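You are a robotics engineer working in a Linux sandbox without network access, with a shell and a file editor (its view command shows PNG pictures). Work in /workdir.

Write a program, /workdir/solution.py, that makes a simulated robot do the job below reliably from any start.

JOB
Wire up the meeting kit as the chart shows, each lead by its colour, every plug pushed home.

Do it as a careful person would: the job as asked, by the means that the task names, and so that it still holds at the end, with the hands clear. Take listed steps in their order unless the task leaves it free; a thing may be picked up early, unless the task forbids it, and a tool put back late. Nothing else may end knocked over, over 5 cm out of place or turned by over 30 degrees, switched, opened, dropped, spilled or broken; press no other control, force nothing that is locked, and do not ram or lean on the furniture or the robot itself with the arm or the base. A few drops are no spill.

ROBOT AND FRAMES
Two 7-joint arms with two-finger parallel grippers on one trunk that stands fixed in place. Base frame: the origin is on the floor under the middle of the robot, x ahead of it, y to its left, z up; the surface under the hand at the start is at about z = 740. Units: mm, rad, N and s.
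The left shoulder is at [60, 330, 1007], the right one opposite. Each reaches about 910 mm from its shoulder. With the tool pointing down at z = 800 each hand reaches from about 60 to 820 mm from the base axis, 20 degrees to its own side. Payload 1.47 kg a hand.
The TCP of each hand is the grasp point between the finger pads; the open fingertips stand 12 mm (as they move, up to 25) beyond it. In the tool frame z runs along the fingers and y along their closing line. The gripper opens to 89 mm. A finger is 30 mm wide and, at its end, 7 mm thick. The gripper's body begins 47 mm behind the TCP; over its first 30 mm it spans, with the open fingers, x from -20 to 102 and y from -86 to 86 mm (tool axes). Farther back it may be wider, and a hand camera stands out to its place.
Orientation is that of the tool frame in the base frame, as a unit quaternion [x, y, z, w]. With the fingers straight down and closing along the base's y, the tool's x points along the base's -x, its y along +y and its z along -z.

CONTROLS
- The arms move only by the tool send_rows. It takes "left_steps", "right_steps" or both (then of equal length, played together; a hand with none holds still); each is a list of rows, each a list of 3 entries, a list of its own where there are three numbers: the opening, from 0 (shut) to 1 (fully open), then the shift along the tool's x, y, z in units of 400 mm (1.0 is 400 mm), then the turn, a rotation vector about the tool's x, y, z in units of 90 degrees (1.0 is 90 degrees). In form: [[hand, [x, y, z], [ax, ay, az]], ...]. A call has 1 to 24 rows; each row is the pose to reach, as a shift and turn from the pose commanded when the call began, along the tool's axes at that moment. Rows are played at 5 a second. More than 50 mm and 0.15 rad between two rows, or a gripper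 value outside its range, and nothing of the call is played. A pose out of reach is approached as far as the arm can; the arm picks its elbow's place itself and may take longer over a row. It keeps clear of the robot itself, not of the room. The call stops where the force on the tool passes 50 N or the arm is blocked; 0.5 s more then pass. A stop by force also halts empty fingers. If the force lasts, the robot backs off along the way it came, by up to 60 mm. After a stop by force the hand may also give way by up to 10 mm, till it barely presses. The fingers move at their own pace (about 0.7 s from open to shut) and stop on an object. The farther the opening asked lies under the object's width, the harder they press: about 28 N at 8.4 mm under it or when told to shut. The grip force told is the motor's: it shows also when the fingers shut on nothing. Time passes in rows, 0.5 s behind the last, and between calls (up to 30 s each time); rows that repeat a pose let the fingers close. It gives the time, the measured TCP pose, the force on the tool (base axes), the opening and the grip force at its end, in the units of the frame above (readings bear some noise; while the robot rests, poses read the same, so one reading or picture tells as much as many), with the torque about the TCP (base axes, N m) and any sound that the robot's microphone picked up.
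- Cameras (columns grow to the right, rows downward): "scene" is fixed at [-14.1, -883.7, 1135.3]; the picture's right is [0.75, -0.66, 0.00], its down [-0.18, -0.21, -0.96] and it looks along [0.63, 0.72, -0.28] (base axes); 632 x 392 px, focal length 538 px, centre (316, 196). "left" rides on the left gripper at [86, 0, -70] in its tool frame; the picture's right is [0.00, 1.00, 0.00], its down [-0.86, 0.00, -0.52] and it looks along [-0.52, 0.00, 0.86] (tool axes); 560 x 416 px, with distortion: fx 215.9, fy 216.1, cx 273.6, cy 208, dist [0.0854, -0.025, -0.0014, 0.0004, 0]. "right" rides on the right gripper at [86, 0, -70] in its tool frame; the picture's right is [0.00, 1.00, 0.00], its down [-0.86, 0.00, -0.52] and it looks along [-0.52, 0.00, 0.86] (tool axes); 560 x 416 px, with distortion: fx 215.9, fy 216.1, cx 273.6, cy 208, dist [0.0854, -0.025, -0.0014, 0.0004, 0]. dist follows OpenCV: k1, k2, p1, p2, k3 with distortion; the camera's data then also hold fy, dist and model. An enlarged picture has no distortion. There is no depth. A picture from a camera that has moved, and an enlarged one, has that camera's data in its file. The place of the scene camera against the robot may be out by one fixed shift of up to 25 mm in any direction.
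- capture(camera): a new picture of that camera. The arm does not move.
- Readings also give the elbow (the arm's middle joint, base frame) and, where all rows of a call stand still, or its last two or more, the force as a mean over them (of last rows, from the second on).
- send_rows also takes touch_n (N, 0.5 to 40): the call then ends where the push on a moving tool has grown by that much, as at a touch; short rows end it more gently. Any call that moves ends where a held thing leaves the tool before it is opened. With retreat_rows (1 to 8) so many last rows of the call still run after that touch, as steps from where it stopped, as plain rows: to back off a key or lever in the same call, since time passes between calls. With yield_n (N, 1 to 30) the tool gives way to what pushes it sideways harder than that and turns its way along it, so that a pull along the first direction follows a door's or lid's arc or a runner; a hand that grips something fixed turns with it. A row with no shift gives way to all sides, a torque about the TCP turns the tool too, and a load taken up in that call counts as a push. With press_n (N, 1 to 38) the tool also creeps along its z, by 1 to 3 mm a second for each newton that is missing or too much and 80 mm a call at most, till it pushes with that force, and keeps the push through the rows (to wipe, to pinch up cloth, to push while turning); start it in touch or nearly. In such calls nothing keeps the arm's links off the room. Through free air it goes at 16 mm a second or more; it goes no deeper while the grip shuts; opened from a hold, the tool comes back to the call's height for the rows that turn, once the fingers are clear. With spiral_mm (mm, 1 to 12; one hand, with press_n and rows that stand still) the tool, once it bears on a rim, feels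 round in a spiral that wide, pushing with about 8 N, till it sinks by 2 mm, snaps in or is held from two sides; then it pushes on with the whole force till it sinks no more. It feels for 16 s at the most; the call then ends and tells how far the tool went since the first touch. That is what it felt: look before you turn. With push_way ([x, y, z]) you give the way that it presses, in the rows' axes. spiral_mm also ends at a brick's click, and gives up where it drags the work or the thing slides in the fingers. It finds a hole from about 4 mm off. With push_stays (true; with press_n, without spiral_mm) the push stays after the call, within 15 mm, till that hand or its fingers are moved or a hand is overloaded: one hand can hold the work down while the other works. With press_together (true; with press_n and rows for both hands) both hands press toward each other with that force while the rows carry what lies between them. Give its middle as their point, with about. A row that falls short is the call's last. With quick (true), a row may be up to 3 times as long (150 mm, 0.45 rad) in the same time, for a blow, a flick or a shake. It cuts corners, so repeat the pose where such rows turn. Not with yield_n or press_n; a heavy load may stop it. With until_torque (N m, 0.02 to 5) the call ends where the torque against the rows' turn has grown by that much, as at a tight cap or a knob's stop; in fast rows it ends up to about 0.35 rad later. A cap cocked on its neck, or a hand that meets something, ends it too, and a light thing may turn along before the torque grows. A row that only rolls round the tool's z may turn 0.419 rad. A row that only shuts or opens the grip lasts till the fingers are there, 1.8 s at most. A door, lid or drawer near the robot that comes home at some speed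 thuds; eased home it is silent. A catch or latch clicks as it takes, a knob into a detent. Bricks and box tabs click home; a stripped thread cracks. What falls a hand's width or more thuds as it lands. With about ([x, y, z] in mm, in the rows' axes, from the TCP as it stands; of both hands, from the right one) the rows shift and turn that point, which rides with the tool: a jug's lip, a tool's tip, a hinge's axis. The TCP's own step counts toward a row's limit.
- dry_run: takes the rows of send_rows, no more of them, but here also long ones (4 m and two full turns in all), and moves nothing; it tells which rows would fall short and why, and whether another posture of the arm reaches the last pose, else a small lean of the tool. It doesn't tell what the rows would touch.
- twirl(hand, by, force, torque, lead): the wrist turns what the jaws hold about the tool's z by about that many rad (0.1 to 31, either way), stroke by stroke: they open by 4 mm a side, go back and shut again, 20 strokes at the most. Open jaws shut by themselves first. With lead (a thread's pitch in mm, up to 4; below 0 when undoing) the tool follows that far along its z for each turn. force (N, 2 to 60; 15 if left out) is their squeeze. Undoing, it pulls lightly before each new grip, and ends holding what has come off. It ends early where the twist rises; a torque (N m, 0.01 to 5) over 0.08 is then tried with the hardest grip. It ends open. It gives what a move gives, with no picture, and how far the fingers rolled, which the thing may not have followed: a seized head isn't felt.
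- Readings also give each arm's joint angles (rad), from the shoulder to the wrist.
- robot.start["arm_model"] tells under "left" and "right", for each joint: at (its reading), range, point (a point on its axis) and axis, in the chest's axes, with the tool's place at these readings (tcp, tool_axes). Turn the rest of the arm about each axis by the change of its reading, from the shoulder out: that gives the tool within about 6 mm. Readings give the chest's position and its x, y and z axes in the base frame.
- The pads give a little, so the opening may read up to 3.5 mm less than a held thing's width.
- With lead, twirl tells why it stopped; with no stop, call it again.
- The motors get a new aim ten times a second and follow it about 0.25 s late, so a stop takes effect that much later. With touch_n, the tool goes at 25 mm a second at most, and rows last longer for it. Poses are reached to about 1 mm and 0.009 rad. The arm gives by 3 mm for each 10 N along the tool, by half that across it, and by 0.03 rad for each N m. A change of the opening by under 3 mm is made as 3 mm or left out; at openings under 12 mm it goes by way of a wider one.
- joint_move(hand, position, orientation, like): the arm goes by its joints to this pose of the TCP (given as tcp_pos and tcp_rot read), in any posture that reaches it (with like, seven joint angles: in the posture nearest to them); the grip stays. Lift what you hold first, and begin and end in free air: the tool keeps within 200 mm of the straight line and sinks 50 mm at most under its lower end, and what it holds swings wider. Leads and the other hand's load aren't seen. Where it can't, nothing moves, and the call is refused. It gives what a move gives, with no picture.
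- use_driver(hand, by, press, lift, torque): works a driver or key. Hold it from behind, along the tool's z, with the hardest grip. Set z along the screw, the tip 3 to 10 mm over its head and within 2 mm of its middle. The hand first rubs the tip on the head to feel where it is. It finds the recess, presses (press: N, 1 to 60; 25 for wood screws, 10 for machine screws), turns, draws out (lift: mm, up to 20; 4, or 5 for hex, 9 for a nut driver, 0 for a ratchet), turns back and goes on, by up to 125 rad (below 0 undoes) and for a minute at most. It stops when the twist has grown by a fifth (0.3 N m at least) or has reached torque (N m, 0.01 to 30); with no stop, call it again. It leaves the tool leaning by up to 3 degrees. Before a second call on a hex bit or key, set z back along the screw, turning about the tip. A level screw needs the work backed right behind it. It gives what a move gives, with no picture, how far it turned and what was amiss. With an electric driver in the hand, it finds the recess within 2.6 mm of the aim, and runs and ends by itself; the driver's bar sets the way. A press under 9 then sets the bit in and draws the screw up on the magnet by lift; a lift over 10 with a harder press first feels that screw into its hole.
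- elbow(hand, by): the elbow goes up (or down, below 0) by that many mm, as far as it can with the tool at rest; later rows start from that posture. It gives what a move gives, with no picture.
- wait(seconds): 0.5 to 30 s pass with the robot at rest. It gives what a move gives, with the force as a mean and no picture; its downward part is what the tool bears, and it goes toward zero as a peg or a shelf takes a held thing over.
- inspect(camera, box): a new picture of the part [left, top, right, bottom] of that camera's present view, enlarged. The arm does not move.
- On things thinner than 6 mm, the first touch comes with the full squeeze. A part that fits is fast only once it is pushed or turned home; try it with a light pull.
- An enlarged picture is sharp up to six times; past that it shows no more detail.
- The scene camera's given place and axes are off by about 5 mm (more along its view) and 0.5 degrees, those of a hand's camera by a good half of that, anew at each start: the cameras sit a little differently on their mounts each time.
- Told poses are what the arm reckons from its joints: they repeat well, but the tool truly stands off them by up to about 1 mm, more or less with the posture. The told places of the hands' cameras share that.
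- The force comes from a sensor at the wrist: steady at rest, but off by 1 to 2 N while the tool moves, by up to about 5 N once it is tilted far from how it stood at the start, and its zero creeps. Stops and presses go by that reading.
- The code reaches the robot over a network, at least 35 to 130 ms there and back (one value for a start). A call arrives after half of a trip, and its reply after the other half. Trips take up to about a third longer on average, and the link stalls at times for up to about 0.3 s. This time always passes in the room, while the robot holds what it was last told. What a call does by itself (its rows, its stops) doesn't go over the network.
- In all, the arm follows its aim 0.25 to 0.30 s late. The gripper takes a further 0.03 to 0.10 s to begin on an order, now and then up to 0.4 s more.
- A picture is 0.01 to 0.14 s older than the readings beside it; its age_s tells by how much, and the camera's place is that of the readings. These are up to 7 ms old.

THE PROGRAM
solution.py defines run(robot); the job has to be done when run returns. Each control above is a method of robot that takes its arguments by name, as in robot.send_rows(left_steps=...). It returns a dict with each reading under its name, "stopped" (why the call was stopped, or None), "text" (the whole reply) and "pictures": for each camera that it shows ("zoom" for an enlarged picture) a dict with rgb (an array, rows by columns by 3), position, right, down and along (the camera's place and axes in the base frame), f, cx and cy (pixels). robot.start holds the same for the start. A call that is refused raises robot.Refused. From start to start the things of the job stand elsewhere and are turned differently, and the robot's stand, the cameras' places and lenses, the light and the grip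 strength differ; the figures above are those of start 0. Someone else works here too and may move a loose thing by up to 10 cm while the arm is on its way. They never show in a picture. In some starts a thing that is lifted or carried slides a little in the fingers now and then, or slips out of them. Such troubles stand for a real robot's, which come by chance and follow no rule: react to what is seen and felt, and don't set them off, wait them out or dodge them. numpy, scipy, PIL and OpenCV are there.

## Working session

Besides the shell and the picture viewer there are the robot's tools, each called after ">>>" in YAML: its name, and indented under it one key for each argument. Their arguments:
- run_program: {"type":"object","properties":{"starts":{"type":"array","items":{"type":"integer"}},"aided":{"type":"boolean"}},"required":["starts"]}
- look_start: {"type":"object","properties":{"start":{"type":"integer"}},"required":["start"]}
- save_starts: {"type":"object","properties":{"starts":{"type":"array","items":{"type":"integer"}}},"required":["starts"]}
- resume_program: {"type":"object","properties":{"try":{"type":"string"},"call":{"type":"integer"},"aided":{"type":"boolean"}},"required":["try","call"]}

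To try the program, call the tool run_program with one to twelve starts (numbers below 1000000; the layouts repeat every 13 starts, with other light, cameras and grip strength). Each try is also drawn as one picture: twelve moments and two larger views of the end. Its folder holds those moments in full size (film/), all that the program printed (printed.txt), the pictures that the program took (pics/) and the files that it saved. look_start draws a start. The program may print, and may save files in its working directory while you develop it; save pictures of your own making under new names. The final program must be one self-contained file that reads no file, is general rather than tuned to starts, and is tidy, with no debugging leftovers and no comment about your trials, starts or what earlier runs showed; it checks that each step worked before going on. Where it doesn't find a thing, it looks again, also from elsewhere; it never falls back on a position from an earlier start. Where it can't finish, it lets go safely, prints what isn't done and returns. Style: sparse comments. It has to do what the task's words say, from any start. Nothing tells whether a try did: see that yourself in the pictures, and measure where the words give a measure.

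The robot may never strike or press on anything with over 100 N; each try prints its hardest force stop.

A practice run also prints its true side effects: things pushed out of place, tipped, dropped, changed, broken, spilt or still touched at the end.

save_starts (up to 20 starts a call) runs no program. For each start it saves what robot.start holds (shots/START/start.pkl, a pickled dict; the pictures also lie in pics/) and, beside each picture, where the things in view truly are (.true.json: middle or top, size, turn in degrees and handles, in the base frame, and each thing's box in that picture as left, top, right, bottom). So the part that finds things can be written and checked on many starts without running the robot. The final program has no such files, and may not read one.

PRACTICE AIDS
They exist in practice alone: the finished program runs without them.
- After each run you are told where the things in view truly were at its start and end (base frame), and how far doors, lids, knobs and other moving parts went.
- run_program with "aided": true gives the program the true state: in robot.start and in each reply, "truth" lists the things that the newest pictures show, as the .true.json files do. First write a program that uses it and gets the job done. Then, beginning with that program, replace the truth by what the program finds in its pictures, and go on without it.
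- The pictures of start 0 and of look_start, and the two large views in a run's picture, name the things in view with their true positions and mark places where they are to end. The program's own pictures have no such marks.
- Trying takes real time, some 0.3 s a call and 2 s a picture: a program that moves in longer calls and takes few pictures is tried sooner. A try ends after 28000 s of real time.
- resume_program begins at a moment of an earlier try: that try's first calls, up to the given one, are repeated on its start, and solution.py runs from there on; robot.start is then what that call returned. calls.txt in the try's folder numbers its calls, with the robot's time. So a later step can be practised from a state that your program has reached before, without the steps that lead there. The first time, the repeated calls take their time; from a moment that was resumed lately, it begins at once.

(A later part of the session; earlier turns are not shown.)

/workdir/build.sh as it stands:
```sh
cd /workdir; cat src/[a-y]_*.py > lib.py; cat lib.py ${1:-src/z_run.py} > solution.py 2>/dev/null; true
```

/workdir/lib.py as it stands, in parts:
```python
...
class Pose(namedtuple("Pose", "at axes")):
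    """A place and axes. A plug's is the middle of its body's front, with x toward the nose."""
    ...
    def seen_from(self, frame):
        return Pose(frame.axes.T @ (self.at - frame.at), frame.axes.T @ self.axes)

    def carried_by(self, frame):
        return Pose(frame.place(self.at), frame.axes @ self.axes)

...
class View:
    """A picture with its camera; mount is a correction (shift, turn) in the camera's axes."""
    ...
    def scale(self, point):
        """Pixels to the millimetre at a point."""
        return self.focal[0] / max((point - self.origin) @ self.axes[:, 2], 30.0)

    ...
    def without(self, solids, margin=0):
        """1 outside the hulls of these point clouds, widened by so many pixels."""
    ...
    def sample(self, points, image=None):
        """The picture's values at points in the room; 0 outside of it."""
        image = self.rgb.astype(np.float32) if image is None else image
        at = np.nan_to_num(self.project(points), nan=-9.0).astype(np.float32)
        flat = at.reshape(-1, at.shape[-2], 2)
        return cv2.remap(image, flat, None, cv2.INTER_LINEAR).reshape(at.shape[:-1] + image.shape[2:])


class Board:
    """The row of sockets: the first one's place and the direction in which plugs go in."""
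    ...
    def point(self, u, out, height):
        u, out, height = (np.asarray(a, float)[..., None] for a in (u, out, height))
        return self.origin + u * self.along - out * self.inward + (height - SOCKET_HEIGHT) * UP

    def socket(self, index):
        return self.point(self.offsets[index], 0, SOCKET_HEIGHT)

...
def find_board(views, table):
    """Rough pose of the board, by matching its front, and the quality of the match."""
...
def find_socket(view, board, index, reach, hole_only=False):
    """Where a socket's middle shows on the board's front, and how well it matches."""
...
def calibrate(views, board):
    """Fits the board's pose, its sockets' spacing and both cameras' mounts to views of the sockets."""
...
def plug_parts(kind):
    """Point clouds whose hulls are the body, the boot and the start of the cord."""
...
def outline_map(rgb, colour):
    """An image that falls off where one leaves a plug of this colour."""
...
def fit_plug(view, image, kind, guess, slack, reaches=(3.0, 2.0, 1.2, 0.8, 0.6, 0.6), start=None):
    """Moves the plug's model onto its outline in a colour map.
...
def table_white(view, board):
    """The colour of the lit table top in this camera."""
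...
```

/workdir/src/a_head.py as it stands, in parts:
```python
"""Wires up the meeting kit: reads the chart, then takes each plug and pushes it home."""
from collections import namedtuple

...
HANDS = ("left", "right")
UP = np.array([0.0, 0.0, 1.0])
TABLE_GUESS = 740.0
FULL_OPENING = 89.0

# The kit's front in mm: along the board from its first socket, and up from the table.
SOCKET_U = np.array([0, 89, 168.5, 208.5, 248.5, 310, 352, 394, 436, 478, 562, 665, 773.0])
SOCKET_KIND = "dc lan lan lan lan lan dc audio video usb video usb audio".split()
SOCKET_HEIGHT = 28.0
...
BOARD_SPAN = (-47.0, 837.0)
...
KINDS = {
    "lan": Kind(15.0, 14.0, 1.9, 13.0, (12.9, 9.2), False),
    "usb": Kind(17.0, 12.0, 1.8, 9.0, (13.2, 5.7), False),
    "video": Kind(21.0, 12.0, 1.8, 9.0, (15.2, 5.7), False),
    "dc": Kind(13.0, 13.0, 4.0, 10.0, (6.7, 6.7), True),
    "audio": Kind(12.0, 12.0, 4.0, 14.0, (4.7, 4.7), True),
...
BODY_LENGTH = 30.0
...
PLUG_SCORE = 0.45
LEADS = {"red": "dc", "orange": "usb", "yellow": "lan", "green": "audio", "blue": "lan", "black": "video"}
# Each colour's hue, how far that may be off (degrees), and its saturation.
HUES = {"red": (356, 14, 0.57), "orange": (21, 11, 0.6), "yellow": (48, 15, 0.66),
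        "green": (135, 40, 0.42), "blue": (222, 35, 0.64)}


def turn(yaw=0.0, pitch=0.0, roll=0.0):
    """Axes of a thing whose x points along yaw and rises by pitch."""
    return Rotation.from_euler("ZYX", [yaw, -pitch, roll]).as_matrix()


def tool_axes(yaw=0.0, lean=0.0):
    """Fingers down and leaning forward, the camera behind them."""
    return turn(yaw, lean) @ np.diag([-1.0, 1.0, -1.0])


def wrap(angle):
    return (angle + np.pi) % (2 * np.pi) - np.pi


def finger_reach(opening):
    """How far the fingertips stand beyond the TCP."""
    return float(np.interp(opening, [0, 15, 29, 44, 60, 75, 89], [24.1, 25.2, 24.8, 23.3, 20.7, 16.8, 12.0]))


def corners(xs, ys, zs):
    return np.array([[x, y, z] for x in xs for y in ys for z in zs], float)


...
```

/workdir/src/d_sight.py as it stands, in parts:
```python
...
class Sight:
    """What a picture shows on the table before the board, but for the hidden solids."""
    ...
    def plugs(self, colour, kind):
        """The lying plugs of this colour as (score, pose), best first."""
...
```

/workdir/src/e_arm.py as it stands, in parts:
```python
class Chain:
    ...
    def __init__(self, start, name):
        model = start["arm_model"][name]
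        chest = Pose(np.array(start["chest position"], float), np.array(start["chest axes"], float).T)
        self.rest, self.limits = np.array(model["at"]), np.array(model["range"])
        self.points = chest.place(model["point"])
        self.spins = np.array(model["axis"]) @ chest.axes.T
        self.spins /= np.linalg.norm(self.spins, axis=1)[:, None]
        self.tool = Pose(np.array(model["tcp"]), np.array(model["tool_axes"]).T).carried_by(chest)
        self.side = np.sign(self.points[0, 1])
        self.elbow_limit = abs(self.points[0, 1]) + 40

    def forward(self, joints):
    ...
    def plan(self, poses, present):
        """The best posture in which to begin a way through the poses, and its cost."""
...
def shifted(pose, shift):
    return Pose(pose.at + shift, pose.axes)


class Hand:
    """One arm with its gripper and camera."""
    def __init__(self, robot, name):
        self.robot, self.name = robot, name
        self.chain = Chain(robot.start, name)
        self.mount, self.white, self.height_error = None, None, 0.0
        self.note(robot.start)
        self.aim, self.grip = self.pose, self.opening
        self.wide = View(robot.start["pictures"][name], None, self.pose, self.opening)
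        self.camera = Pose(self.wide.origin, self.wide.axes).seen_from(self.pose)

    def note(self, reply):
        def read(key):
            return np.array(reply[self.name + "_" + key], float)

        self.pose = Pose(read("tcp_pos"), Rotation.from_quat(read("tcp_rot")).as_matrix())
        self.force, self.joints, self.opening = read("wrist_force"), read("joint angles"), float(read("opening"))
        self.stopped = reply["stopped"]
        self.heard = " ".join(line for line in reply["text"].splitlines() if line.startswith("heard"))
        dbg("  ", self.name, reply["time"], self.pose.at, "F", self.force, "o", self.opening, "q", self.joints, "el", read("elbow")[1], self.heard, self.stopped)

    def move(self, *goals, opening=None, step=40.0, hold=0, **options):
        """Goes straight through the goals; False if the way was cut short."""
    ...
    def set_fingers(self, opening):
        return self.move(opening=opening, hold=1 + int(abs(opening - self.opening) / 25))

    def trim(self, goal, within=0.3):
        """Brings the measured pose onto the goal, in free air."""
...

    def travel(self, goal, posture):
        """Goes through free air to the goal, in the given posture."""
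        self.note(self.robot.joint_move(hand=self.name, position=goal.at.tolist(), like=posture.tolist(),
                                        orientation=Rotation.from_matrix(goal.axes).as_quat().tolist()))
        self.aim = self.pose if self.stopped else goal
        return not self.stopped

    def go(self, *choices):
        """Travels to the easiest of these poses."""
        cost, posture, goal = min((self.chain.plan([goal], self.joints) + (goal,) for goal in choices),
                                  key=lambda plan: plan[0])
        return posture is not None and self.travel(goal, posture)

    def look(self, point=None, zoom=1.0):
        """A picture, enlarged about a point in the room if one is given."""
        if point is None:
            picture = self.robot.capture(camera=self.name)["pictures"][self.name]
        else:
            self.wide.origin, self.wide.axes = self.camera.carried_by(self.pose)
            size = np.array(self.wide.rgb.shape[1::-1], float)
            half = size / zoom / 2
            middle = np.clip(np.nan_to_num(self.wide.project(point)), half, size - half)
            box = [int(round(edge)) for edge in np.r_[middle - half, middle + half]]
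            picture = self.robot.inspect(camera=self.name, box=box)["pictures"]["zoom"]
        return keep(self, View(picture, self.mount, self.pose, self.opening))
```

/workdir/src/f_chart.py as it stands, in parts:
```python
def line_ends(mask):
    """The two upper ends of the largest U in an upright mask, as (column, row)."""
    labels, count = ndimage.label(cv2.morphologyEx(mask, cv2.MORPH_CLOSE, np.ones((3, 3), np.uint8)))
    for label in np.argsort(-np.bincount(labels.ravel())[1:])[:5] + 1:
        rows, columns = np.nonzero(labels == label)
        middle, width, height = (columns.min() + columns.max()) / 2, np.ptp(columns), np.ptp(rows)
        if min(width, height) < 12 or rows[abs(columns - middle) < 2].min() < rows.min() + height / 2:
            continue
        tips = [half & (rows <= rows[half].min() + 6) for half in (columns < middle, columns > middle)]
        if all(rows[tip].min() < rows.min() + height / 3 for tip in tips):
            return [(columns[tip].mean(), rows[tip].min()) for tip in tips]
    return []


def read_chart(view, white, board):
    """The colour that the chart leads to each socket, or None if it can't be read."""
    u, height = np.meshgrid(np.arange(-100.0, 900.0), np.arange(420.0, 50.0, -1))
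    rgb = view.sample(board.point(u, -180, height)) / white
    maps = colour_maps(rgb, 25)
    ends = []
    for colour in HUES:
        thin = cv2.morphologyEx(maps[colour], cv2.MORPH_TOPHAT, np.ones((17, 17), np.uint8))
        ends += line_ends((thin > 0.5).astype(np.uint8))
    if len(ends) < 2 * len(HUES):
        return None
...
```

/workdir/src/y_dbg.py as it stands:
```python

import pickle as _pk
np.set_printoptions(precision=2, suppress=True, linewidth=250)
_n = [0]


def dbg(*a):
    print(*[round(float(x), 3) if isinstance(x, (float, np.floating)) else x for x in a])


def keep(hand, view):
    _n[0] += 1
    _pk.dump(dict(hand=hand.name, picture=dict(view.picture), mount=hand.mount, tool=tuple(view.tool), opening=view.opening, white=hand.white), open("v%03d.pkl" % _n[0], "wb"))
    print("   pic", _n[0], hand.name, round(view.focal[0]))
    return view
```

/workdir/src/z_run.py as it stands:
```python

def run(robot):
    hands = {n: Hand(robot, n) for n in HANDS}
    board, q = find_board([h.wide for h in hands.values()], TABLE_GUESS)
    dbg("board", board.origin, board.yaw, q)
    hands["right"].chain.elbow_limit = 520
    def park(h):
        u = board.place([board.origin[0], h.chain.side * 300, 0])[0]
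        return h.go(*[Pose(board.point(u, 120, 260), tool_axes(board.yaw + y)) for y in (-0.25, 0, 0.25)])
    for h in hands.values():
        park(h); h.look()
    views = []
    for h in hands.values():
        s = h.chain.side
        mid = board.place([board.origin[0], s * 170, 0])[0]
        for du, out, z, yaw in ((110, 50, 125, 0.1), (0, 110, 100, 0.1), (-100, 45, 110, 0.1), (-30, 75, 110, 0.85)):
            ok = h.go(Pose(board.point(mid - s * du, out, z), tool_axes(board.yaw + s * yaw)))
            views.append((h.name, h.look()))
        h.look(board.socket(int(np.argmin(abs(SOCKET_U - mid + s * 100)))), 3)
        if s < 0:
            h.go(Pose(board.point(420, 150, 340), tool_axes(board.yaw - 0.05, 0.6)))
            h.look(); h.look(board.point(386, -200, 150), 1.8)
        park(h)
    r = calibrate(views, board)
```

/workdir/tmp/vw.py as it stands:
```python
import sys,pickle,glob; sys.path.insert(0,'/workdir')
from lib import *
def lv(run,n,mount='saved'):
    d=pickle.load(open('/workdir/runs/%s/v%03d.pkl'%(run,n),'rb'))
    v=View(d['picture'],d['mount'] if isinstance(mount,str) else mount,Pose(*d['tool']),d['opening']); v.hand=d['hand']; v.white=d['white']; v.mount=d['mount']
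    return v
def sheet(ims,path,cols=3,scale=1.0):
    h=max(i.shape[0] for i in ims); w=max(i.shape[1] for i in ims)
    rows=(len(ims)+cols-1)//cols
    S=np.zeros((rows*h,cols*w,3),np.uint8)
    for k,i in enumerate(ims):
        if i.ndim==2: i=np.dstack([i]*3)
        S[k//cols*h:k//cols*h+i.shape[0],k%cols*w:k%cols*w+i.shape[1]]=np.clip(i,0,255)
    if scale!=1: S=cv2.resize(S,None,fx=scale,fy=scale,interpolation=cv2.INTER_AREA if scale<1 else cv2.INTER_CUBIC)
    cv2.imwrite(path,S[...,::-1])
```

View /workdir/tmp/s.png

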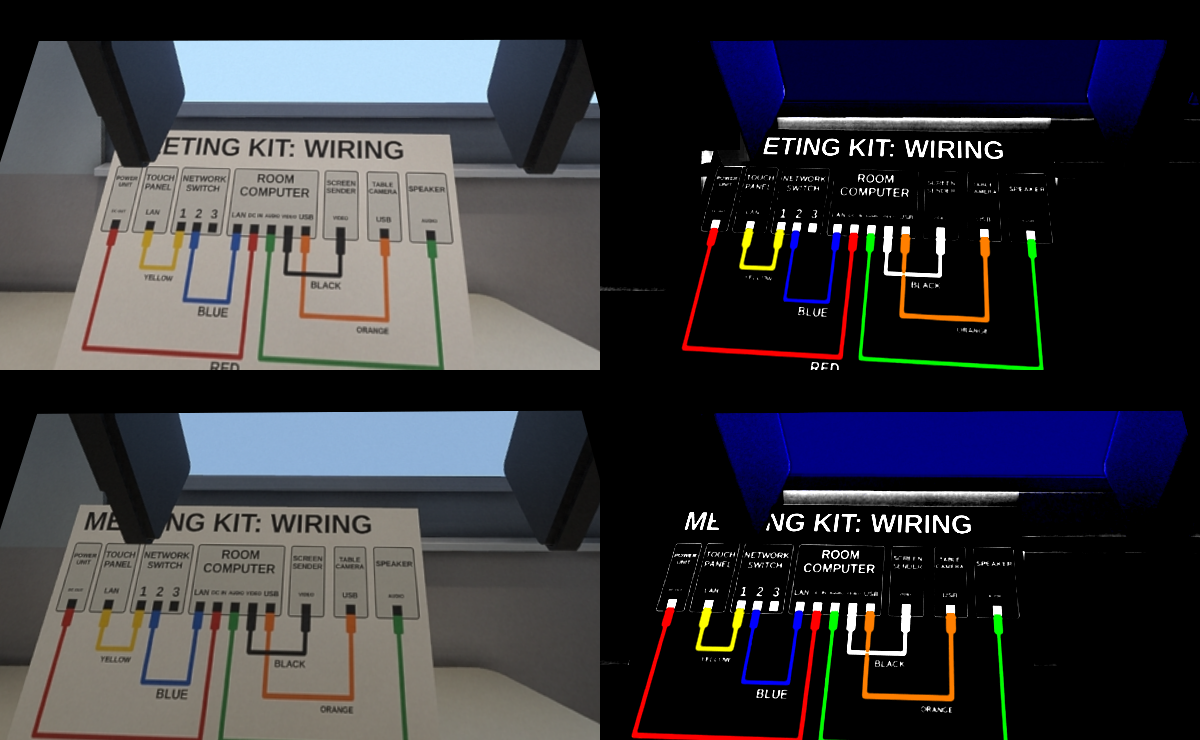

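```bash
cd /workdir; sed -i 's/np.arange(420.0, 50.0, -1)/np.arange(400.0, -30.0, -1)/; s/cv2.MORPH_CLOSE, np.ones((3, 3), np.uint8)/cv2.MORPH_CLOSE, np.ones((11, 3), np.uint8)/' src/f_chart.py; bash build.sh; cd tmp; python - <<'EOF'
from vw import *
for r,b in (('006_start0',Board([651,304,768],0)),('006_start3',Board([498,454,768],0))):
    w=table_white(lv(r,2),b); v=lv(r,14)
    print(read_chart(v,w,b),read_chart(lv(r,13),w,b))
    # calibration convention check: zoom vs plain
    views=[(lv(r,n).hand,lv(r,n)) for n in (3,4,5,6,8,9,10,11)]
    b2,M=calibrate(views,b)
    for a,z in ((6,7),(11,12)):
        va,vz=lv(r,a,M[lv(r,a).hand]),lv(r,z,M[lv(r,z).hand])
        for i in range(13):
            pa,ma=find_socket(va,b2,i,3); pz,mz=find_socket(vz,b2,i,3)
            if mz>0.5: print(i,(pa-b2.socket(i)),round(ma,2),(pz-b2.socket(i)),round(mz,2))
EOF
cat ../runs/006_start0/pics/015_zoom.json; cat ../runs/006_start0/calls.txt | sed -n 14,18p | cut -c1-200
```

```text
{0: 'red', 1: 'yellow', 2: 'yellow', 3: 'blue', 5: 'blue', 6: 'red', 7: 'green', 8: 'black', 9: 'orange', 10: 'black', 11: 'orange', 12: 'green'} None
calib 39 0.156 [1.52 1.57 1.66 1.69 1.96] [651.45 304.35  -4.38   1.57   1.31   0.32   6.27   7.81   2.39  -1.16  -0.28  -0.28  10.82  -1.52  -0.69  -1.67  -0.55  -0.45  -0.96  -0.31  -0.05   0.2    0.44   0.46   0.5    0.6    0.     0.86]
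0 [ 0.    0.42 -0.28] 0.82 [ 0.    0.39 -0.43] 0.83
1 [ 0.    0.05 -0.09] 0.85 [-0.   -0.1  -0.31] 0.87
9 [-0.   -0.41 -0.34] 0.84 [-0.   -0.61 -0.51] 0.85
10 [-0.   -0.63 -0.58] 0.81 [-0.   -0.91 -0.74] 0.82
{0: 'red', 1: 'yellow', 2: 'yellow', 3: 'blue', 5: 'blue', 6: 'red', 7: 'green', 8: 'black', 9: 'orange', 10: 'black', 11: 'orange', 12: 'green'} None
calib 39 0.188 [0.69 0.94 0.96 1.54 1.88] [497.48 453.56   3.46  -2.49  -0.65   5.17   1.09   1.61  -0.14   1.23  -2.28   3.79  -2.55  -0.36  -4.72   0.45   0.    -0.07  -0.17  -0.25   0.08   0.11   0.03  -0.25  -0.28  -0.31   0.35   0.4 ]
1 [ 0.   -0.39 -0.28] 0.81 [ 0.   -0.57 -0.04] 0.83
2 [-0.    0.39 -0.23] 0.8 [-0.    0.12 -0.1 ] 0.8
3 [-0.    0.21 -0.25] 0.81 [-0.    0.16 -0.14] 0.82
4 [-0.    0.45 -0.26] 0.82 [-0.    0.22 -0.21] 0.83
11 [-0.01  1.44  0.63] 0.85 [-0.    1.27  0.48] 0.89
12 [-0.01  2.36  1.05] 0.82 [-0.01  2.13  0.96] 0.86
{"position": [525.6, 75.0, 920.0], "right": [-0.7513, 0.6599, 0.0029], "down": [0.5662, 0.6424, 0.5164], "along": [0.3389, 0.3897, -0.8563], "f": 663.2, "cx": 154.1, "cy": -143.7, "age_s": 0.129}14 15.9 s joint_move
15 17.4 s joint_move
16 17.4 s capture
17 19.0 s joint_move
18 19.1 s capture
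```

```bash
cd /workdir; python - <<'EOF'
s=open('src/e_arm.py').read()
s=s.replace("self.mount, self.white, self.height_error = None, None, 0.0","self.mount, self.white, self.table = None, None, TABLE_GUESS")
s=s.replace('''        self.elbow_limit = abs(self.points[0, 1]) + 40
''','''        self.elbow_limit = abs(self.points[0, 1]) + ELBOW_ROOM[name]
''')
a=s.index('    def travel'); b=s.index('    def look')
s=s[:a]+'''    def travel(self, goal, posture):
        """Goes through free air to the goal, in the given posture."""
        try:
            self.note(self.robot.joint_move(hand=self.name, position=goal.at.tolist(), like=posture.tolist(),
                                            orientation=Rotation.from_matrix(goal.axes).as_quat().tolist()))
        except self.robot.Refused as refusal:
            dbg("REFUSED", refusal)
            return False
        self.aim = self.pose if self.stopped else goal
        return not self.stopped

    def go(self, *choices):
        """Travels to one of these poses; the earlier ones are preferred."""
        plans = [self.chain.plan([goal], self.joints) for goal in choices]
        for k in sorted(range(len(plans)), key=lambda k: plans[k][0] + 0.25 * k):
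            if plans[k][1] is not None and self.travel(choices[k], plans[k][1]):
                return True
        return False

    def rise(self, height):
        """Goes straight up until the TCP is that high over the table."""
        return self.move(shifted(self.aim, UP * max(0.0, self.table + height - self.aim.at[2])), step=20)

'''+s[b:]
s=s.replace('''"F", self.force, "o", self.opening, "q", self.joints, "el", read("elbow")[1], self.heard, self.stopped)''','''"F", self.force, "o", self.opening, "j7", self.joints[6], "el", read("elbow")[1], self.heard, self.stopped or "")''')
s=s.replace('''        return keep(self, View(''','''        return keep(self, View(''')
s=s.replace('''picture = self.robot.capture(camera=self.name)["pictures"][self.name]''','''picture = truth(self.robot.capture(camera=self.name))["pictures"][self.name]''')
s=s.replace('''picture = self.robot.inspect(camera=self.name, box=box)["pictures"]["zoom"]''','''picture = truth(self.robot.inspect(camera=self.name, box=box))["pictures"]["zoom"]''')
open('src/e_arm.py','w').write(s)

s=open('src/a_head.py').read()
s=s.replace("from collections import namedtuple","from collections import Counter, namedtuple")
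a=s.index('LEADS = '); b=s.index('\n',a)
s=s[:a]+s[b+1:]
s=s.replace('''FULL_OPENING = 89.0
''','''FULL_OPENING = 89.0
ELBOW_ROOM = {"left": 40.0, "right": 190.0}
''')
s=s.replace('''

def turn(''','''
# Where the TCP is behind the body's front, the room beside the plug, the fingertips' height.
# A firm grasp will do for pushing the plug in; the others only shift it to a better place.
Grasp = namedtuple("Grasp", "back gap rise firm cost")
GRASPS = [Grasp(19.5, 7.0, 1.7, True, 0.0), Grasp(19.5, 3.5, 1.7, True, 0.3), Grasp(24.0, 3.5, 1.7, True, 0.6),
          Grasp(17.0, 5.0, 6.3, False, 1.2), Grasp(34.0, 4.0, 1.7, False, 1.6), Grasp(5.0, 4.0, 1.7, False, 1.8)]
FINGER_LENGTH = 25.0
HOVER_HEIGHT = 105.0
CARRY_HEIGHT = 70.0
STANDOFF = 14.0
MOST_PUSH = 40.0


def turn(''',1)
open('src/a_head.py','w').write(s)

s=open('src/d_sight.py').read()
s+='''
    def crowding(self, pose, kind):
        """For each grasp, how much lies where its fingers would come down; also what lies under the nose."""
        own = [pose.place(part) for part in plug_parts(kind)]
        others = self.clutter * self.view.without(own, 1 + 1.2 * self.view.scale(pose.at))

        def share(xs, ys, heights):
            sides = [corners(xs, side * ys, np.array(heights) - kind.height / 2) for side in (-1, 1)]
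            return float(sum((self.view.sample(pose.place(side), others) > 0.5).mean() for side in sides))

        shares = []
        for grasp in GRASPS:
            xs, ys = np.arange(-15, 16, 1.5) - grasp.back, kind.width / 2 + np.arange(1.5, grasp.gap + 8.5)
            crossing = share(xs, kind.width / 2 + np.array([1.5, 2.5]), [kind.height + 2])
            shares.append(share(xs, ys, [3]) if grasp.rise < 3 else 0.15 * crossing)
        return np.array(shares), share(np.arange(0, kind.nose), kind.width / 2 + np.arange(4.0), [3])

    def free_spot(self, near, own=None):
        """A plug's pose on bare table near a point; the cord of its own colour doesn't count."""
        bare = self.usable * (cv2.blur(self.rgb.min(2), (3, 3)) > 0.3)
        if own is not None:
            bare = np.maximum(bare, cv2.dilate(self.maps[own], np.ones((3, 3), np.uint8)))
        for colour, found in self.maps.items():
            bare = bare * (found < 0.4) if colour != own else bare
        grid = self.grid(3.0)
        taken = 1 - self.view.sample(grid, bare.astype(np.float32))
        u, out = np.moveaxis(self.board.place(grid), -1, 0)
        cost = (3000 * cv2.blur(taken, (27, 33)) + 500 * cv2.blur(taken, (41, 45))
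                + np.linalg.norm((grid - near)[..., :2], axis=-1))
        cost[(out < 60) | (out > 200) | (u < BOARD_SPAN[0]) | (u > BOARD_SPAN[1])] = np.inf
        middle = grid.reshape(-1, 3)[cost.argmin()]
        return Pose(middle + self.board.inward * BODY_LENGTH / 2, turn(self.board.yaw))

    def cord_after(self, colour, pose, socket):
        """Points along which a plug's cord will lie once the plug is in that socket."""
        grid = self.grid(3.0)
        cord = grid[self.view.sample(grid, self.maps[colour]) > 0.4]
        end = pose.place([-150, 0, 0])
        if len(cord):
            end = cord[np.linalg.norm(cord - end, axis=1).argmin()]
        start, bend = socket - 20 * self.board.inward, socket - 110 * self.board.inward
        share = np.linspace(0, 1, 30)[:, None]
        return (1 - share) ** 2 * start + 2 * share * (1 - share) * bend + share ** 2 * end
'''
open('src/d_sight.py','w').write(s)

s=open('src/y_dbg.py').read()
s+='''

LEADS = {"red": "dc", "orange": "usb", "yellow": "lan", "green": "audio", "blue": "lan", "black": "video"}
_T = []


def truth(reply):
    _T[:] = reply.get("truth") or []
    return reply


def versus(tag, colour, kind, pose):
    mid = pose.place([(kind.nose - 40) / 2, 0, 0])
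    same = [t for t in _T if t["name"] == colour + " plug"]
    if same:
        t = min(same, key=lambda t: np.linalg.norm(mid - t["centre"]))
        dbg("   TRUTH", tag, colour, "est-true", mid - t["centre"], "yaw", np.degrees(wrap(pose.yaw - np.radians(t["yaw"] + 90))), "tilt", t["tilt"], t["foot_top_z"])
'''
open('src/y_dbg.py','w').write(s)
EOF
cat > src/g_job.py <<'EOF'


class Stuck(Exception):
    """The job can't go on."""


Loose = namedtuple("Loose", "colour pose score sight")


class Job:
    def __init__(self, robot):
        self.hands = [Hand(robot, name) for name in HANDS]
        self.board, self.wiring = None, {}
        self.seated, self.parked, self.sights = set(), set(), {}
        self.setbacks = Counter()
        self.bad_grasps = []
        self.blanks = []

    def kind(self, colour):
        return KINDS[next(SOCKET_KIND[index] for index in self.wiring if self.wiring[index] == colour)]

    def open_sockets(self, colour=None):
        return [index for index in sorted(self.wiring)
                if index not in self.seated and colour in (None, self.wiring[index])]

    def seat(self, index, out=0.0):
        return Pose(self.board.socket(index) - out * self.board.inward, turn(self.board.yaw))

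    def station(self, hand, aside, out, height, yaw=0.0, lean=0.0):
        """Brings a hand before the board, so far to its own side of the robot; the other one makes way."""
        side = hand.chain.side
        u = self.board.place([self.board.origin[0], side * aside, 0])[0]
        self.make_way(hand)
        return hand.go(*[Pose(self.board.point(u, out, height), tool_axes(self.board.yaw + side * (yaw + more), lean))
                         for more in (0.0, 0.12, 0.25, -0.25)])

    def make_way(self, hand):
        self.parked.discard(hand.name)
        for other in self.hands:
            if other is not hand:
                self.park(other)

    def park(self, hand):
        if hand.name in self.parked:
            return
        if hand.aim.at[2] < hand.table + HOVER_HEIGHT - 1:
            hand.rise(HOVER_HEIGHT)
        side = hand.chain.side
        u = self.board.place([self.board.origin[0], side * 290, 0])[0]
        if not hand.go(*[Pose(self.board.point(u, out, 260), tool_axes(self.board.yaw + side * yaw))
                         for out, yaw in ((150, 0.0), (150, 0.15), (150, 0.3), (110, -0.3))]):
            raise Stuck("the %s hand can't get out of the way" % hand.name)
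        self.parked.add(hand.name)

    def locate_board(self):
        views = [hand.wide for hand in self.hands]
        for ahead, aside in ((400, 200), (480, 260), (330, 200), (0, 0)):
            self.board, match = find_board(views, TABLE_GUESS)
            dbg("board", self.board.origin, self.board.yaw, match)
            if match > 0.6:
                return
            views = []
            for hand in self.hands if ahead else ():
                place = np.array([ahead, hand.chain.side * aside, TABLE_GUESS + 250])
                hand.go(*[Pose(place, tool_axes(hand.chain.side * yaw)) for yaw in (0.0, 0.2, -0.3)])
                views.append(hand.look())
        raise Stuck("the kit wasn't found")

    def feel_table(self, hand, out):
        """Touches a bare spot of the table and notes its height as this arm reckons it."""
        self.park(hand)
        view = hand.look()
        hand.white = table_white(view, self.board)
        near = self.board.point(self.board.place([self.board.origin[0], hand.chain.side * 170, 0])[0], out, 0)
        spot = Sight(view, hand.white, self.board).free_spot(near).place([-BODY_LENGTH / 2, 0, 0])
        above = np.r_[spot[:2], TABLE_GUESS + HOVER_HEIGHT]
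        self.make_way(hand)
        if not hand.go(*[Pose(above, tool_axes(self.board.yaw + hand.chain.side * yaw)) for yaw in (0.1, 0.3, -0.3)]):
            return False
        hand.move(shifted(hand.aim, -45 * UP), opening=24, step=15, hold=1)
        touched = not hand.move(shifted(hand.aim, -70 * UP), step=3, touch_n=3)
        if touched:
            hand.table = hand.pose.at[2] - finger_reach(hand.opening)
        dbg("table", hand.name, hand.table)
        hand.move(shifted(hand.aim, 80 * UP), opening=FULL_OPENING, step=20)
        return touched

    def measure(self):
        """Finds the table's height, the sockets' places and how the cameras sit on the hands."""
        for out in (90, 150, 60):
            touched = [self.feel_table(hand, out) for hand in self.hands]
            if all(touched) and abs(self.hands[0].table - self.hands[1].table) < 2.5:
                break
        else:
            raise Stuck("the table's height is unclear")
        table = np.mean([hand.table for hand in self.hands])
        self.board = Board(np.r_[self.board.origin[:2], table + SOCKET_HEIGHT], self.board.yaw)
        views = []
        for shift in (0, 45, -40):
            for hand in self.hands[::-1]:
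                for aside, out, height, yaw in ((70, 45, 110, 0.1), (140, 75, 110, 0.85), (170, 110, 100, 0.1),
                                                (280, 50, 125, 0.1)):
                    if self.station(hand, aside + shift, out, height, yaw):
                        views.append((hand.name, hand.look()))
            result = calibrate(views, self.board)
            if result is not None:
                self.board, mounts = result
                for hand in self.hands:
                    hand.mount = mounts[hand.name]
                return
            self.board = find_board([view for _, view in views], table)[0]
        raise Stuck("the sockets weren't found")

    def study_chart(self):
        middle = SOCKET_U[-1] / 2
        for hand, shift, out, zoom in ((1, 0, 150, 1.8), (0, 0, 150, 1.8), (1, 90, 110, 1.5), (0, -90, 110, 1.5),
                                       (1, 0, 190, 1.3)):
            hand = self.hands[hand]
            aside = hand.chain.side * self.board.point(middle + shift, 0, 0)[1]
            if self.station(hand, max(aside, -40), out, 340, 0.05, 0.6):
                view = hand.look(self.board.point(middle + shift, -200, 150), zoom)
                self.wiring = read_chart(view, hand.white, self.board) or {}
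                dbg("chart", self.wiring)
                if self.wiring:
                    return
        raise Stuck("the chart couldn't be read")

    def sight(self, hand, point=None, zoom=1.0):
        hidden = [self.seat(index).place(np.vstack(plug_parts(KINDS[SOCKET_KIND[index]])[:2])) for index in self.seated]
        return Sight(hand.look(point, zoom), hand.white, self.board, hidden)

    def survey(self, effort):
        """The loose plugs that are still to go in; with effort, the hands look from nearer places too."""
        for hand in self.hands:
            self.park(hand)
        self.sights = {hand.name: self.sight(hand) for hand in self.hands}
        sights = list(self.sights.values())
        for hand in self.hands if effort else ():
            for aside in (40, 220, 400):
                if self.station(hand, aside, 220 - 50 * effort, 170, 0.3 * (effort - 1)):
                    sights.append(self.sight(hand))
        loose = []
        for colour in sorted({self.wiring[index] for index in self.open_sockets()}):
            found = []
            for sight in sights:
                for score, pose in sight.plugs(colour, self.kind(colour)):
                    ray = pose.at - sight.view.origin
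                    score -= 0.25 * max(0.0, np.hypot(*ray[:2]) / -ray[2] - 0.7)
                    score -= 0.2 * sum(np.linalg.norm(pose.at - at) < 15 for at in self.blanks)
                    if score > 0.8 - 0.12 * effort:
                        found.append(Loose(colour, pose, score, sight))
            best = []
            for plug in sorted(found, key=lambda plug: -plug.score):
                if all(np.linalg.norm(plug.pose.place([-15, 0, 0]) - other.pose.place([-15, 0, 0])) > 24 for other in best):
                    best.append(plug)
            loose += best[:len(self.open_sockets(colour))]
        dbg("survey", effort, [(p.colour, self.board.place(p.pose.at).round().tolist(), round(p.pose.yaw, 2), round(float(p.score), 2)) for p in loose])
        return loose

    def socket_for(self, plug, loose):
        """The socket that keeps a lead's two ends from crossing."""
        sockets = self.open_sockets(plug.colour)
        u = self.board.place(plug.pose.at)[0]
        twins = [self.board.place(other.pose.at)[0] for other in loose if other.colour == plug.colour and other is not plug]
        return sockets[0] if u < (twins[0] if twins else SOCKET_U[sockets].mean()) else sockets[-1]

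    def choose(self, loose):
        """The plug to take next: one that lies free, and whose cord won't come to lie on another."""
        def cost(plug):
            cord = plug.sight.cord_after(plug.colour, plug.pose, self.board.socket(self.socket_for(plug, loose)))
            gaps = [np.linalg.norm((cord - other.pose.place([-15, 0, 0]))[:, :2], axis=1).min()
                    for other in loose if other is not plug]
            crowding = plug.sight.crowding(plug.pose, self.kind(plug.colour))[0][0]
            return (sum(np.exp(-(gap / 32) ** 2) for gap in gaps) + min(4 * crowding, 0.6) + max(0.0, 1 - plug.score)
                    + self.board.place(plug.pose.at)[1] / 2000 + 0.15 * self.setbacks[plug.colour])

        dbg("costs", [round(float(cost(p)), 2) for p in loose])
        return min(loose, key=cost)

    def wire(self):
        effort = 0
        for _ in range(60):
            if not self.open_sockets() and self.verify():
                return
            loose = [plug for plug in self.survey(effort) if self.setbacks[plug.colour] < 10]
            if not loose:
                effort += 1
                if effort > 3:
                    raise Stuck("no plug is left that can be taken")
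                continue
            effort = 0
            plug = self.choose(loose)
            index = self.socket_for(plug, loose)
            dbg("=== TAKE", plug.colour, index)
            if self.plug_in(plug, index):
                self.seated.add(index)
                self.blanks, self.bad_grasps = [], []
            else:
                dbg("=== SETBACK", plug.colour)
                self.setbacks[plug.colour] += 1

    def tool_over(self, hand, pose, back, height, flip=False):
        at = pose.place([-back, 0, 0])
        return Pose(np.r_[at[:2], hand.table + height], tool_axes(pose.yaw + np.pi * flip))

    def approach(self, pose, index):
        """Brings a hand over a plug, in a posture that also serves for the way on.

        Returns the hand and whether it is turned round, so that it can only shift the plug.
        """
        goal = self.seat(index, 10)
        hands = sorted(self.hands, key=lambda hand: -hand.chain.side * (pose.at[1] + goal.at[1]))
        for flip in (False, True):
            for hand in hands:
                if min(hand.chain.side * pose.at[1], hand.chain.side * goal.at[1]) < -150 and hand is hands[1]:
                    continue
                last = self.seat(index, 90) if flip else goal
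                way = [self.tool_over(hand, where, GRASPS[0].back, height, flip) for where, height in
                       ((pose, HOVER_HEIGHT), (pose, FINGER_LENGTH), (pose, CARRY_HEIGHT), (last, 48))]
                cost, posture = hand.chain.plan(way, hand.joints)
                dbg("plan", hand.name, flip, cost)
                if posture is not None:
                    self.make_way(hand)
                    if hand.travel(way[0], posture):
                        return hand, flip
        return None, False

    def close_look(self, hand, colour, guess):
        """The exact pose of the plug that lies near the guess, or None, and the sight of it."""
        kind = self.kind(colour)
        sight = self.sight(hand, guess.place([-15, 0, 0]), 3.0)
        image = outline_map(sight.rgb, colour)
        best, most = None, 0.45
        for score, rough in sight.plugs(colour, kind)[:3]:
            pose, found = fit_plug(sight.view, image, kind, rough, (3, 3, 0.4, 0.03, 0.04, 0.15))
            dbg("close", score, found, pose.seen_from(guess).at, pose.seen_from(guess).yaw, pose.pitch)
            found -= np.linalg.norm(pose.at - guess.at) / 400
            if score > 0.65 and found > most:
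                best, most = Pose(np.r_[pose.at[:2], hand.table + kind.height / 2], turn(pose.yaw)), found
        return best, sight

    def pick(self, hand, colour, pose, grasp, flip):
        """Closes the fingers on the plug; False, with the hand raised again, if they don't hold it."""
        kind = self.kind(colour)
        low = self.tool_over(hand, pose, grasp.back, FINGER_LENGTH + grasp.rise, flip)
        hand.move(shifted(low, 60 * UP), opening=kind.width + 2 * grasp.gap, step=15, hold=2)
        if hand.move(low, step=5, hold=1, touch_n=5) or hand.pose.at[2] - low.at[2] < 1.5:
            hand.set_fingers(0)
            dbg("width", hand.opening - kind.width)
            if (abs(hand.opening - kind.width + 0.2) < 0.65) if grasp.firm else (hand.opening > 4):
                return True
            hand.set_fingers(max(hand.opening, kind.width) + 2 * grasp.gap)
        hand.rise(HOVER_HEIGHT)
        return False

    def plug_in(self, plug, index):
        """One go at a plug. It ends with the hand empty and raised."""
        kind, pose = self.kind(plug.colour), plug.pose
        for _ in range(3):
            guess = pose
            hand, flip = self.approach(guess, index)
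            if hand is None:
                return False
            pose, sight = self.close_look(hand, plug.colour, guess)
            if pose is None:
                self.blanks.append(guess.at)
                return False
            if np.linalg.norm(pose.at - guess.at) < 20 and abs(wrap(pose.yaw - guess.yaw)) < 0.2:
                break
        else:
            return False
        versus("hover", plug.colour, kind, pose)

        crowding, under_nose = sight.crowding(pose, kind)
        tried = Counter(grasp for at, grasp in self.bad_grasps if np.linalg.norm(at - pose.at) < 20)
        grasp = GRASPS[int(np.argmin([g.cost + 25 * share + 1.5 * tried[g] for g, share in zip(GRASPS, crowding)]))]
        dbg("grasp", grasp, crowding, under_nose)
        if not self.pick(hand, plug.colour, pose, grasp, flip):
            self.bad_grasps.append((pose.at, grasp))
            return False
        held = pose.seen_from(hand.pose)
        held = Pose(held.at * [1, 0, 1], tool_axes(np.pi * flip).T)
        if grasp.firm and not flip and self.insert(hand, plug.colour, held, index):
            self.let_go(hand, kind)
            return True
        self.set_down(hand, plug.colour, held, index)
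        return False

    def tool_for(self, held, pose):
        """The tool's pose that puts the held plug at this pose."""
        axes = pose.axes @ held.axes.T
        return Pose(pose.at - axes @ held.at, axes)

    def carry(self, hand, goal):
        """Takes the held plug over the other leads to the goal; False if it snags or is lost."""
        width = hand.opening
        high = [Pose(np.r_[pose.at[:2], hand.table + CARRY_HEIGHT], pose.axes) for pose in (hand.aim, goal)]
        return hand.move(*high, goal, step=5, touch_n=5) and abs(hand.opening - width) < 1.5

    def in_hand(self, hand, colour, held, view):
        """The plug's pose in the fingers as a picture shows it, and how well it matches."""
        image = outline_map(view.rgb / hand.white, colour)
        pose, found = fit_plug(view, image, self.kind(colour), held.carried_by(hand.pose), (2.5, 1.5, 0.2, 0.01, 0.1, 0.02))
        versus("held", colour, self.kind(colour), pose)
        dbg("in hand", pose.seen_from(held.carried_by(hand.pose)).at, pose.pitch, pose.seen_from(held.carried_by(hand.pose)).yaw, found)
        return pose.seen_from(hand.pose), found

    def insert(self, hand, colour, held, index):
        """Carries the plug to its socket and pushes it home; else leaves it in the hand, clear of the socket."""
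        kind, inward = self.kind(colour), self.board.inward

        def look():
            return hand.look(held.carried_by(hand.pose).place([-5, 0, 0]), 3.5)

        first, _ = self.in_hand(hand, colour, held, look())
        before = self.seat(index, kind.nose + STANDOFF)
        before = self.tool_for(held, shifted(before, UP * (hand.table - self.board.table)))
        if not (self.carry(hand, before) and hand.trim(before)):
            return False
        view = look()
        second, found = self.in_hand(hand, colour, held, view)
        hole, match = find_socket(view, self.board, index, 4.0, hole_only=True)
        front = second.carried_by(hand.pose).at
        dbg("hole", hole - self.board.socket(index), match)
        across = ((hole if match > 0.5 else self.board.socket(index)) - front) @ self.board.along
        gap = (self.board.socket(index) - front) @ inward - kind.nose
        near = shifted(Pose(np.r_[hand.pose.at[:2], before.at[2]], before.axes), across * self.board.along + (gap - 5) * inward)
        dbg("across", across, "gap", gap)
        if hand.move(near, step=4, hold=2) and hand.trim(near, 0.25) and self.push(hand, 5.0):
            return True
        self.unload(hand)
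        hand.move(shifted(hand.aim, inward * ((before.at - hand.aim.at) @ inward)), step=4)
        return False

    def push(self, hand, gap):
        """Pushes by small steps, giving way sideways, until the plug clicks or the force is too much."""
        inward, rest, width = self.board.inward, hand.force, hand.opening
        touch, step = None, (gap + 2) * inward
        for _ in range(30):
            hand.move(shifted(hand.aim, step), step=3, hold=2)
            force, depth = hand.force - rest, hand.pose.at @ inward
            push = -force @ inward
            if "snap" in hand.heard:
                hand.move(shifted(hand.aim, inward * (1.5 if push < MOST_PUSH - 4 else 0)), hold=1)
                return True
            if touch is None and push > 3:
                touch = depth
            on_rim = push > 20 and depth - touch < 1.2
            if on_rim or push > MOST_PUSH or hand.stopped or abs(hand.opening - width) > 1.5:
                return False
            sideways = force + push * inward
            step = 2.5 * inward + (np.clip(0.15 * sideways, -1, 1) if touch is not None and depth - touch > 1.2 else 0)
        return False

    def unload(self, hand):
        hand.move(hand.pose, step=5, hold=1)

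    def let_go(self, hand, kind):
        self.unload(hand)
        hand.set_fingers(kind.width + 10)
        hand.rise(HOVER_HEIGHT)

    def set_down(self, hand, colour, held, index):
        """Lays the plug, if it is still held, on bare table near its socket, pointing at the board."""
        kind = self.kind(colour)
        dbg("set down", hand.opening)
        if hand.opening > 4:
            near = (self.seat(index, 90).at + hand.pose.at) / 2
            spot = self.sights[hand.name].free_spot(near, colour)
            spot = Pose(np.r_[spot.at[:2], hand.table + kind.height / 2 + 0.5], spot.axes)
            if not self.carry(hand, self.tool_for(held, spot)) and hand.pose.at[2] > hand.table + 40:
                hand.move(Pose(np.r_[hand.aim.at[:2], self.tool_for(held, spot).at[2]], hand.aim.axes), step=5, touch_n=4)
        self.let_go(hand, kind)

    def verify(self):
        """Looks at every plugged socket; those whose plug isn't there count as open again."""
        for index in sorted(self.seated):
            seat, colour = self.seat(index), self.wiring[index]
            hand = max(self.hands, key=lambda hand: hand.chain.side * seat.at[1])
            if hand.name in self.parked or abs(hand.pose.at[1] - seat.at[1]) > 70:
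                self.station(hand, hand.chain.side * (seat.at[1] - 45), 30, 120, 0.1)
            view = hand.look(seat.place([-15, 0, 0]), 4.0)
            pose, found = fit_plug(view, outline_map(view.rgb / hand.white, colour), self.kind(colour), seat,
                                   (3, 2, 0.3, 0.01, 0.01, 0.02))
            dbg("verify", index, colour, pose.seen_from(seat).at, found)
        return not self.open_sockets()

    def finish(self):
        for hand in self.hands:
            if self.board is not None:
                self.park(hand)
EOF
cat > src/z_run.py <<'EOF'


def run(robot):
    job = Job(robot)
    try:
        job.locate_board()
        job.measure()
        job.study_chart()
        job.wire()
    except (Stuck, robot.Refused) as trouble:
        print("Stopped:", trouble)
    job.finish()
    missing = ["%s at socket %d" % (job.wiring[index], index + 1) for index in job.open_sockets()]
    print("All plugs are home." if job.wiring and not missing else "Not done: " + (", ".join(missing) or "all leads"))
EOF
bash build.sh; python -c "import solution"
```

```text
(no output)
```

>>> run_program:
  starts: [0]
  aided: true

```text
start 0: the program ran to its end; ended at 1053 s after 629 calls; force stops 0; side effects: none; picture: runs/008_start0/film.png
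truly, at the start (base frame, mm): red lead middle [456.0, 88.0, 742.0]; red plug middle [579.0, 273.0, 746.0], turned -90.0 degrees; red plug middle [577.0, -97.0, 746.0], turned -90.0 degrees; blue lead middle [383.0, 104.0, 741.0]; blue plug middle [490.0, 229.0, 748.0], turned -90.0 degrees; blue plug middle [470.0, -30.0, 747.0], turned -93.0 degrees; yellow lead middle [515.0, 183.0, 742.0]; yellow plug middle [598.0, 233.0, 747.0], turned -105.0 degrees; yellow plug middle [562.0, 98.0, 747.0], turned -105.0 degrees; green lead middle [446.0, -314.0, 742.0]; green plug middle [574.0, -132.0, 746.0], turned -91.0 degrees; green plug middle [566.0, -502.0, 746.0], turned -91.0 degrees; orange lead middle [467.0, -309.0, 742.0]; orange plug middle [542.0, -169.0, 746.0], turned -81.0 degrees; orange plug middle [581.0, -421.0, 746.0], turned -81.0 degrees; black lead middle [547.0, -308.0, 742.0]
truly, at the end (base frame, mm): red lead middle [505.0, 119.0, 749.0]; red plug middle [635.0, 305.0, 768.0], turned -90.0 degrees; red plug middle [635.0, -48.0, 768.0], turned -90.0 degrees; blue lead middle [525.0, 50.0, 752.0]; blue plug middle [636.0, 96.0, 768.0], turned -91.0 degrees; blue plug middle [636.0, -6.0, 768.0], turned -91.0 degrees; yellow lead middle [561.0, 175.0, 760.0]; yellow plug middle [636.0, 215.0, 768.0], turned -90.0 degrees; yellow plug middle [636.0, 136.0, 768.0], turned -90.0 degrees; green lead middle [514.0, -278.0, 749.0]; green plug middle [637.0, -90.0, 767.0], turned -90.0 degrees; green plug middle [637.0, -470.0, 768.0], turned -90.0 degrees; orange lead middle [530.0, -275.0, 752.0]; orange plug middle [634.0, -174.0, 768.0], turned -90.0 degrees; orange plug middle [634.0, -362.0, 768.0], turned -90.0 degrees; black lead middle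 [566.0, -195.0, 762.0]
 0.1 -0.3  0.5] o 12.7 j7 2.702 el 192.1  
   left 1009.9 [607.1 306.2 790.3] F [ 0.1 -0.4  0.8] o 12.7 j7 2.704 el 191.0  
   pic 138 left 764
   TRUTH held red est-true [-2.21  0.57  1.24] yaw -1.246 tilt 90 [761.0, 774.0]
in hand [-2.38  1.   -0.03] 0.029 -0.02 0.733
hole [ 0.    0.74 -2.9 ] 0.936
across 0.537 gap 16.417
   left 1011.6 [618.4 305.5 790.2] F [-0.2 -0.2  0.5] o 12.7 j7 2.71 el 192.1  
   left 1013.3 [623.7 305.1 790.3] F [-4.7 -2.   2.7] o 12.7 j7 2.714 el 193.0  
   left 1014.5 [625.1 305.  790.4] F [-7.5 -1.9  4. ] o 12.7 j7 2.716 el 193.0  
   left 1015.7 [627.6 304.9 790.4] F [-8.  -1.3  3.6] o 12.7 j7 2.719 el 193.9  
   left 1016.9 [630.  304.9 790.6] F [-8.8 -1.5  2.6] o 12.7 j7 2.721 el 194.9 heard: snap 
   left 1017.9 [630.  304.9 790.7] F [-10.2  -1.7   3. ] o 12.7 j7 2.721 el 194.9  
   left 1018.9 [630.  304.9 790.7] F [-0.5 -0.6  0.7] o 12.7 j7 2.721 el 195.9  
   left 1019.9 [630.1 305.  790.7] F [ 0.  -0.2  0.6] o 22.8 j7 2.717 el 196.9  
   left 1021.1 [630.4 305.  847. ] F [-0.1 -0.2  0.8] o 22.8 j7 2.765 el 204.9  
   pic 139 left 863
verify 0 red [-1.49  0.17 -0.09] 0.963
   left 1028.3 [620.9 170.6 861.2] F [ 0.  -0.3  0.7] o 22.8 j7 -2.763 el 280.1  
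   pic 140 left 864
verify 1 yellow [-1.18 -0.43  0.02] 0.991
   pic 141 left 865
verify 2 yellow [-0.28 -0.29  0.06] 0.935
   left 1029.8 [620.5  50.7 860.6] F [ 0.1 -0.3  0.7] o 22.8 j7 -2.58 el 234.9  
   pic 142 left 864
verify 3 blue [-0.83  0.19 -0.06] 1.0
   left 1032.4 [ 501.8  288.6 1001.3] F [ 0.  -0.1  0.7] o 22.8 j7 -2.744 el 331.0  
   right 1034.2 [620.6 -50.6 860.6] F [-0.7 -0.2 -0.1] o 30.8 j7 -2.574 el -235.1  
   pic 143 right 864
verify 5 blue [-1.85 -0.07 -0.07] 0.991
   pic 144 right 864
verify 6 red [-1.19  0.46 -0.  ] 1.0
   pic 145 right 865
verify 7 green [-0.58  0.71 -0.05] 1.0
   right 1036.4 [ 621.3 -176.6  860.7] F [-0.6  0.2 -0.4] o 30.8 j7 -2.775 el -282.0  
   pic 146 right 864
verify 8 black [-0.32  0.93 -0.03] 0.595
   pic 147 right 863
verify 9 orange [-0.07  0.78  0.06] 0.991
   right 1038.2 [ 620.5 -302.5  860.8] F [-0.7  0.  -0.7] o 30.8 j7 -2.798 el -376.0  
   pic 148 right 864
verify 10 black [ 0.09  1.03 -0.05] 0.622
   pic 149 right 864
verify 11 orange [ 0.2  -1.16  0.02] 1.0
   right 1045.7 [ 620.3 -514.9  860.8] F [-0.4 -0.4 -0.8] o 30.8 j7 2.759 el -344.9  
   pic 150 right 864
verify 12 green [ 0.16  1.11 -0.03] 0.972
   right 1052.8 [ 500.7 -289.7 1000.8] F [-0.2 -0.2 -0.6] o 30.8 j7 -2.751 el -327.0  
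All plugs are home.
```

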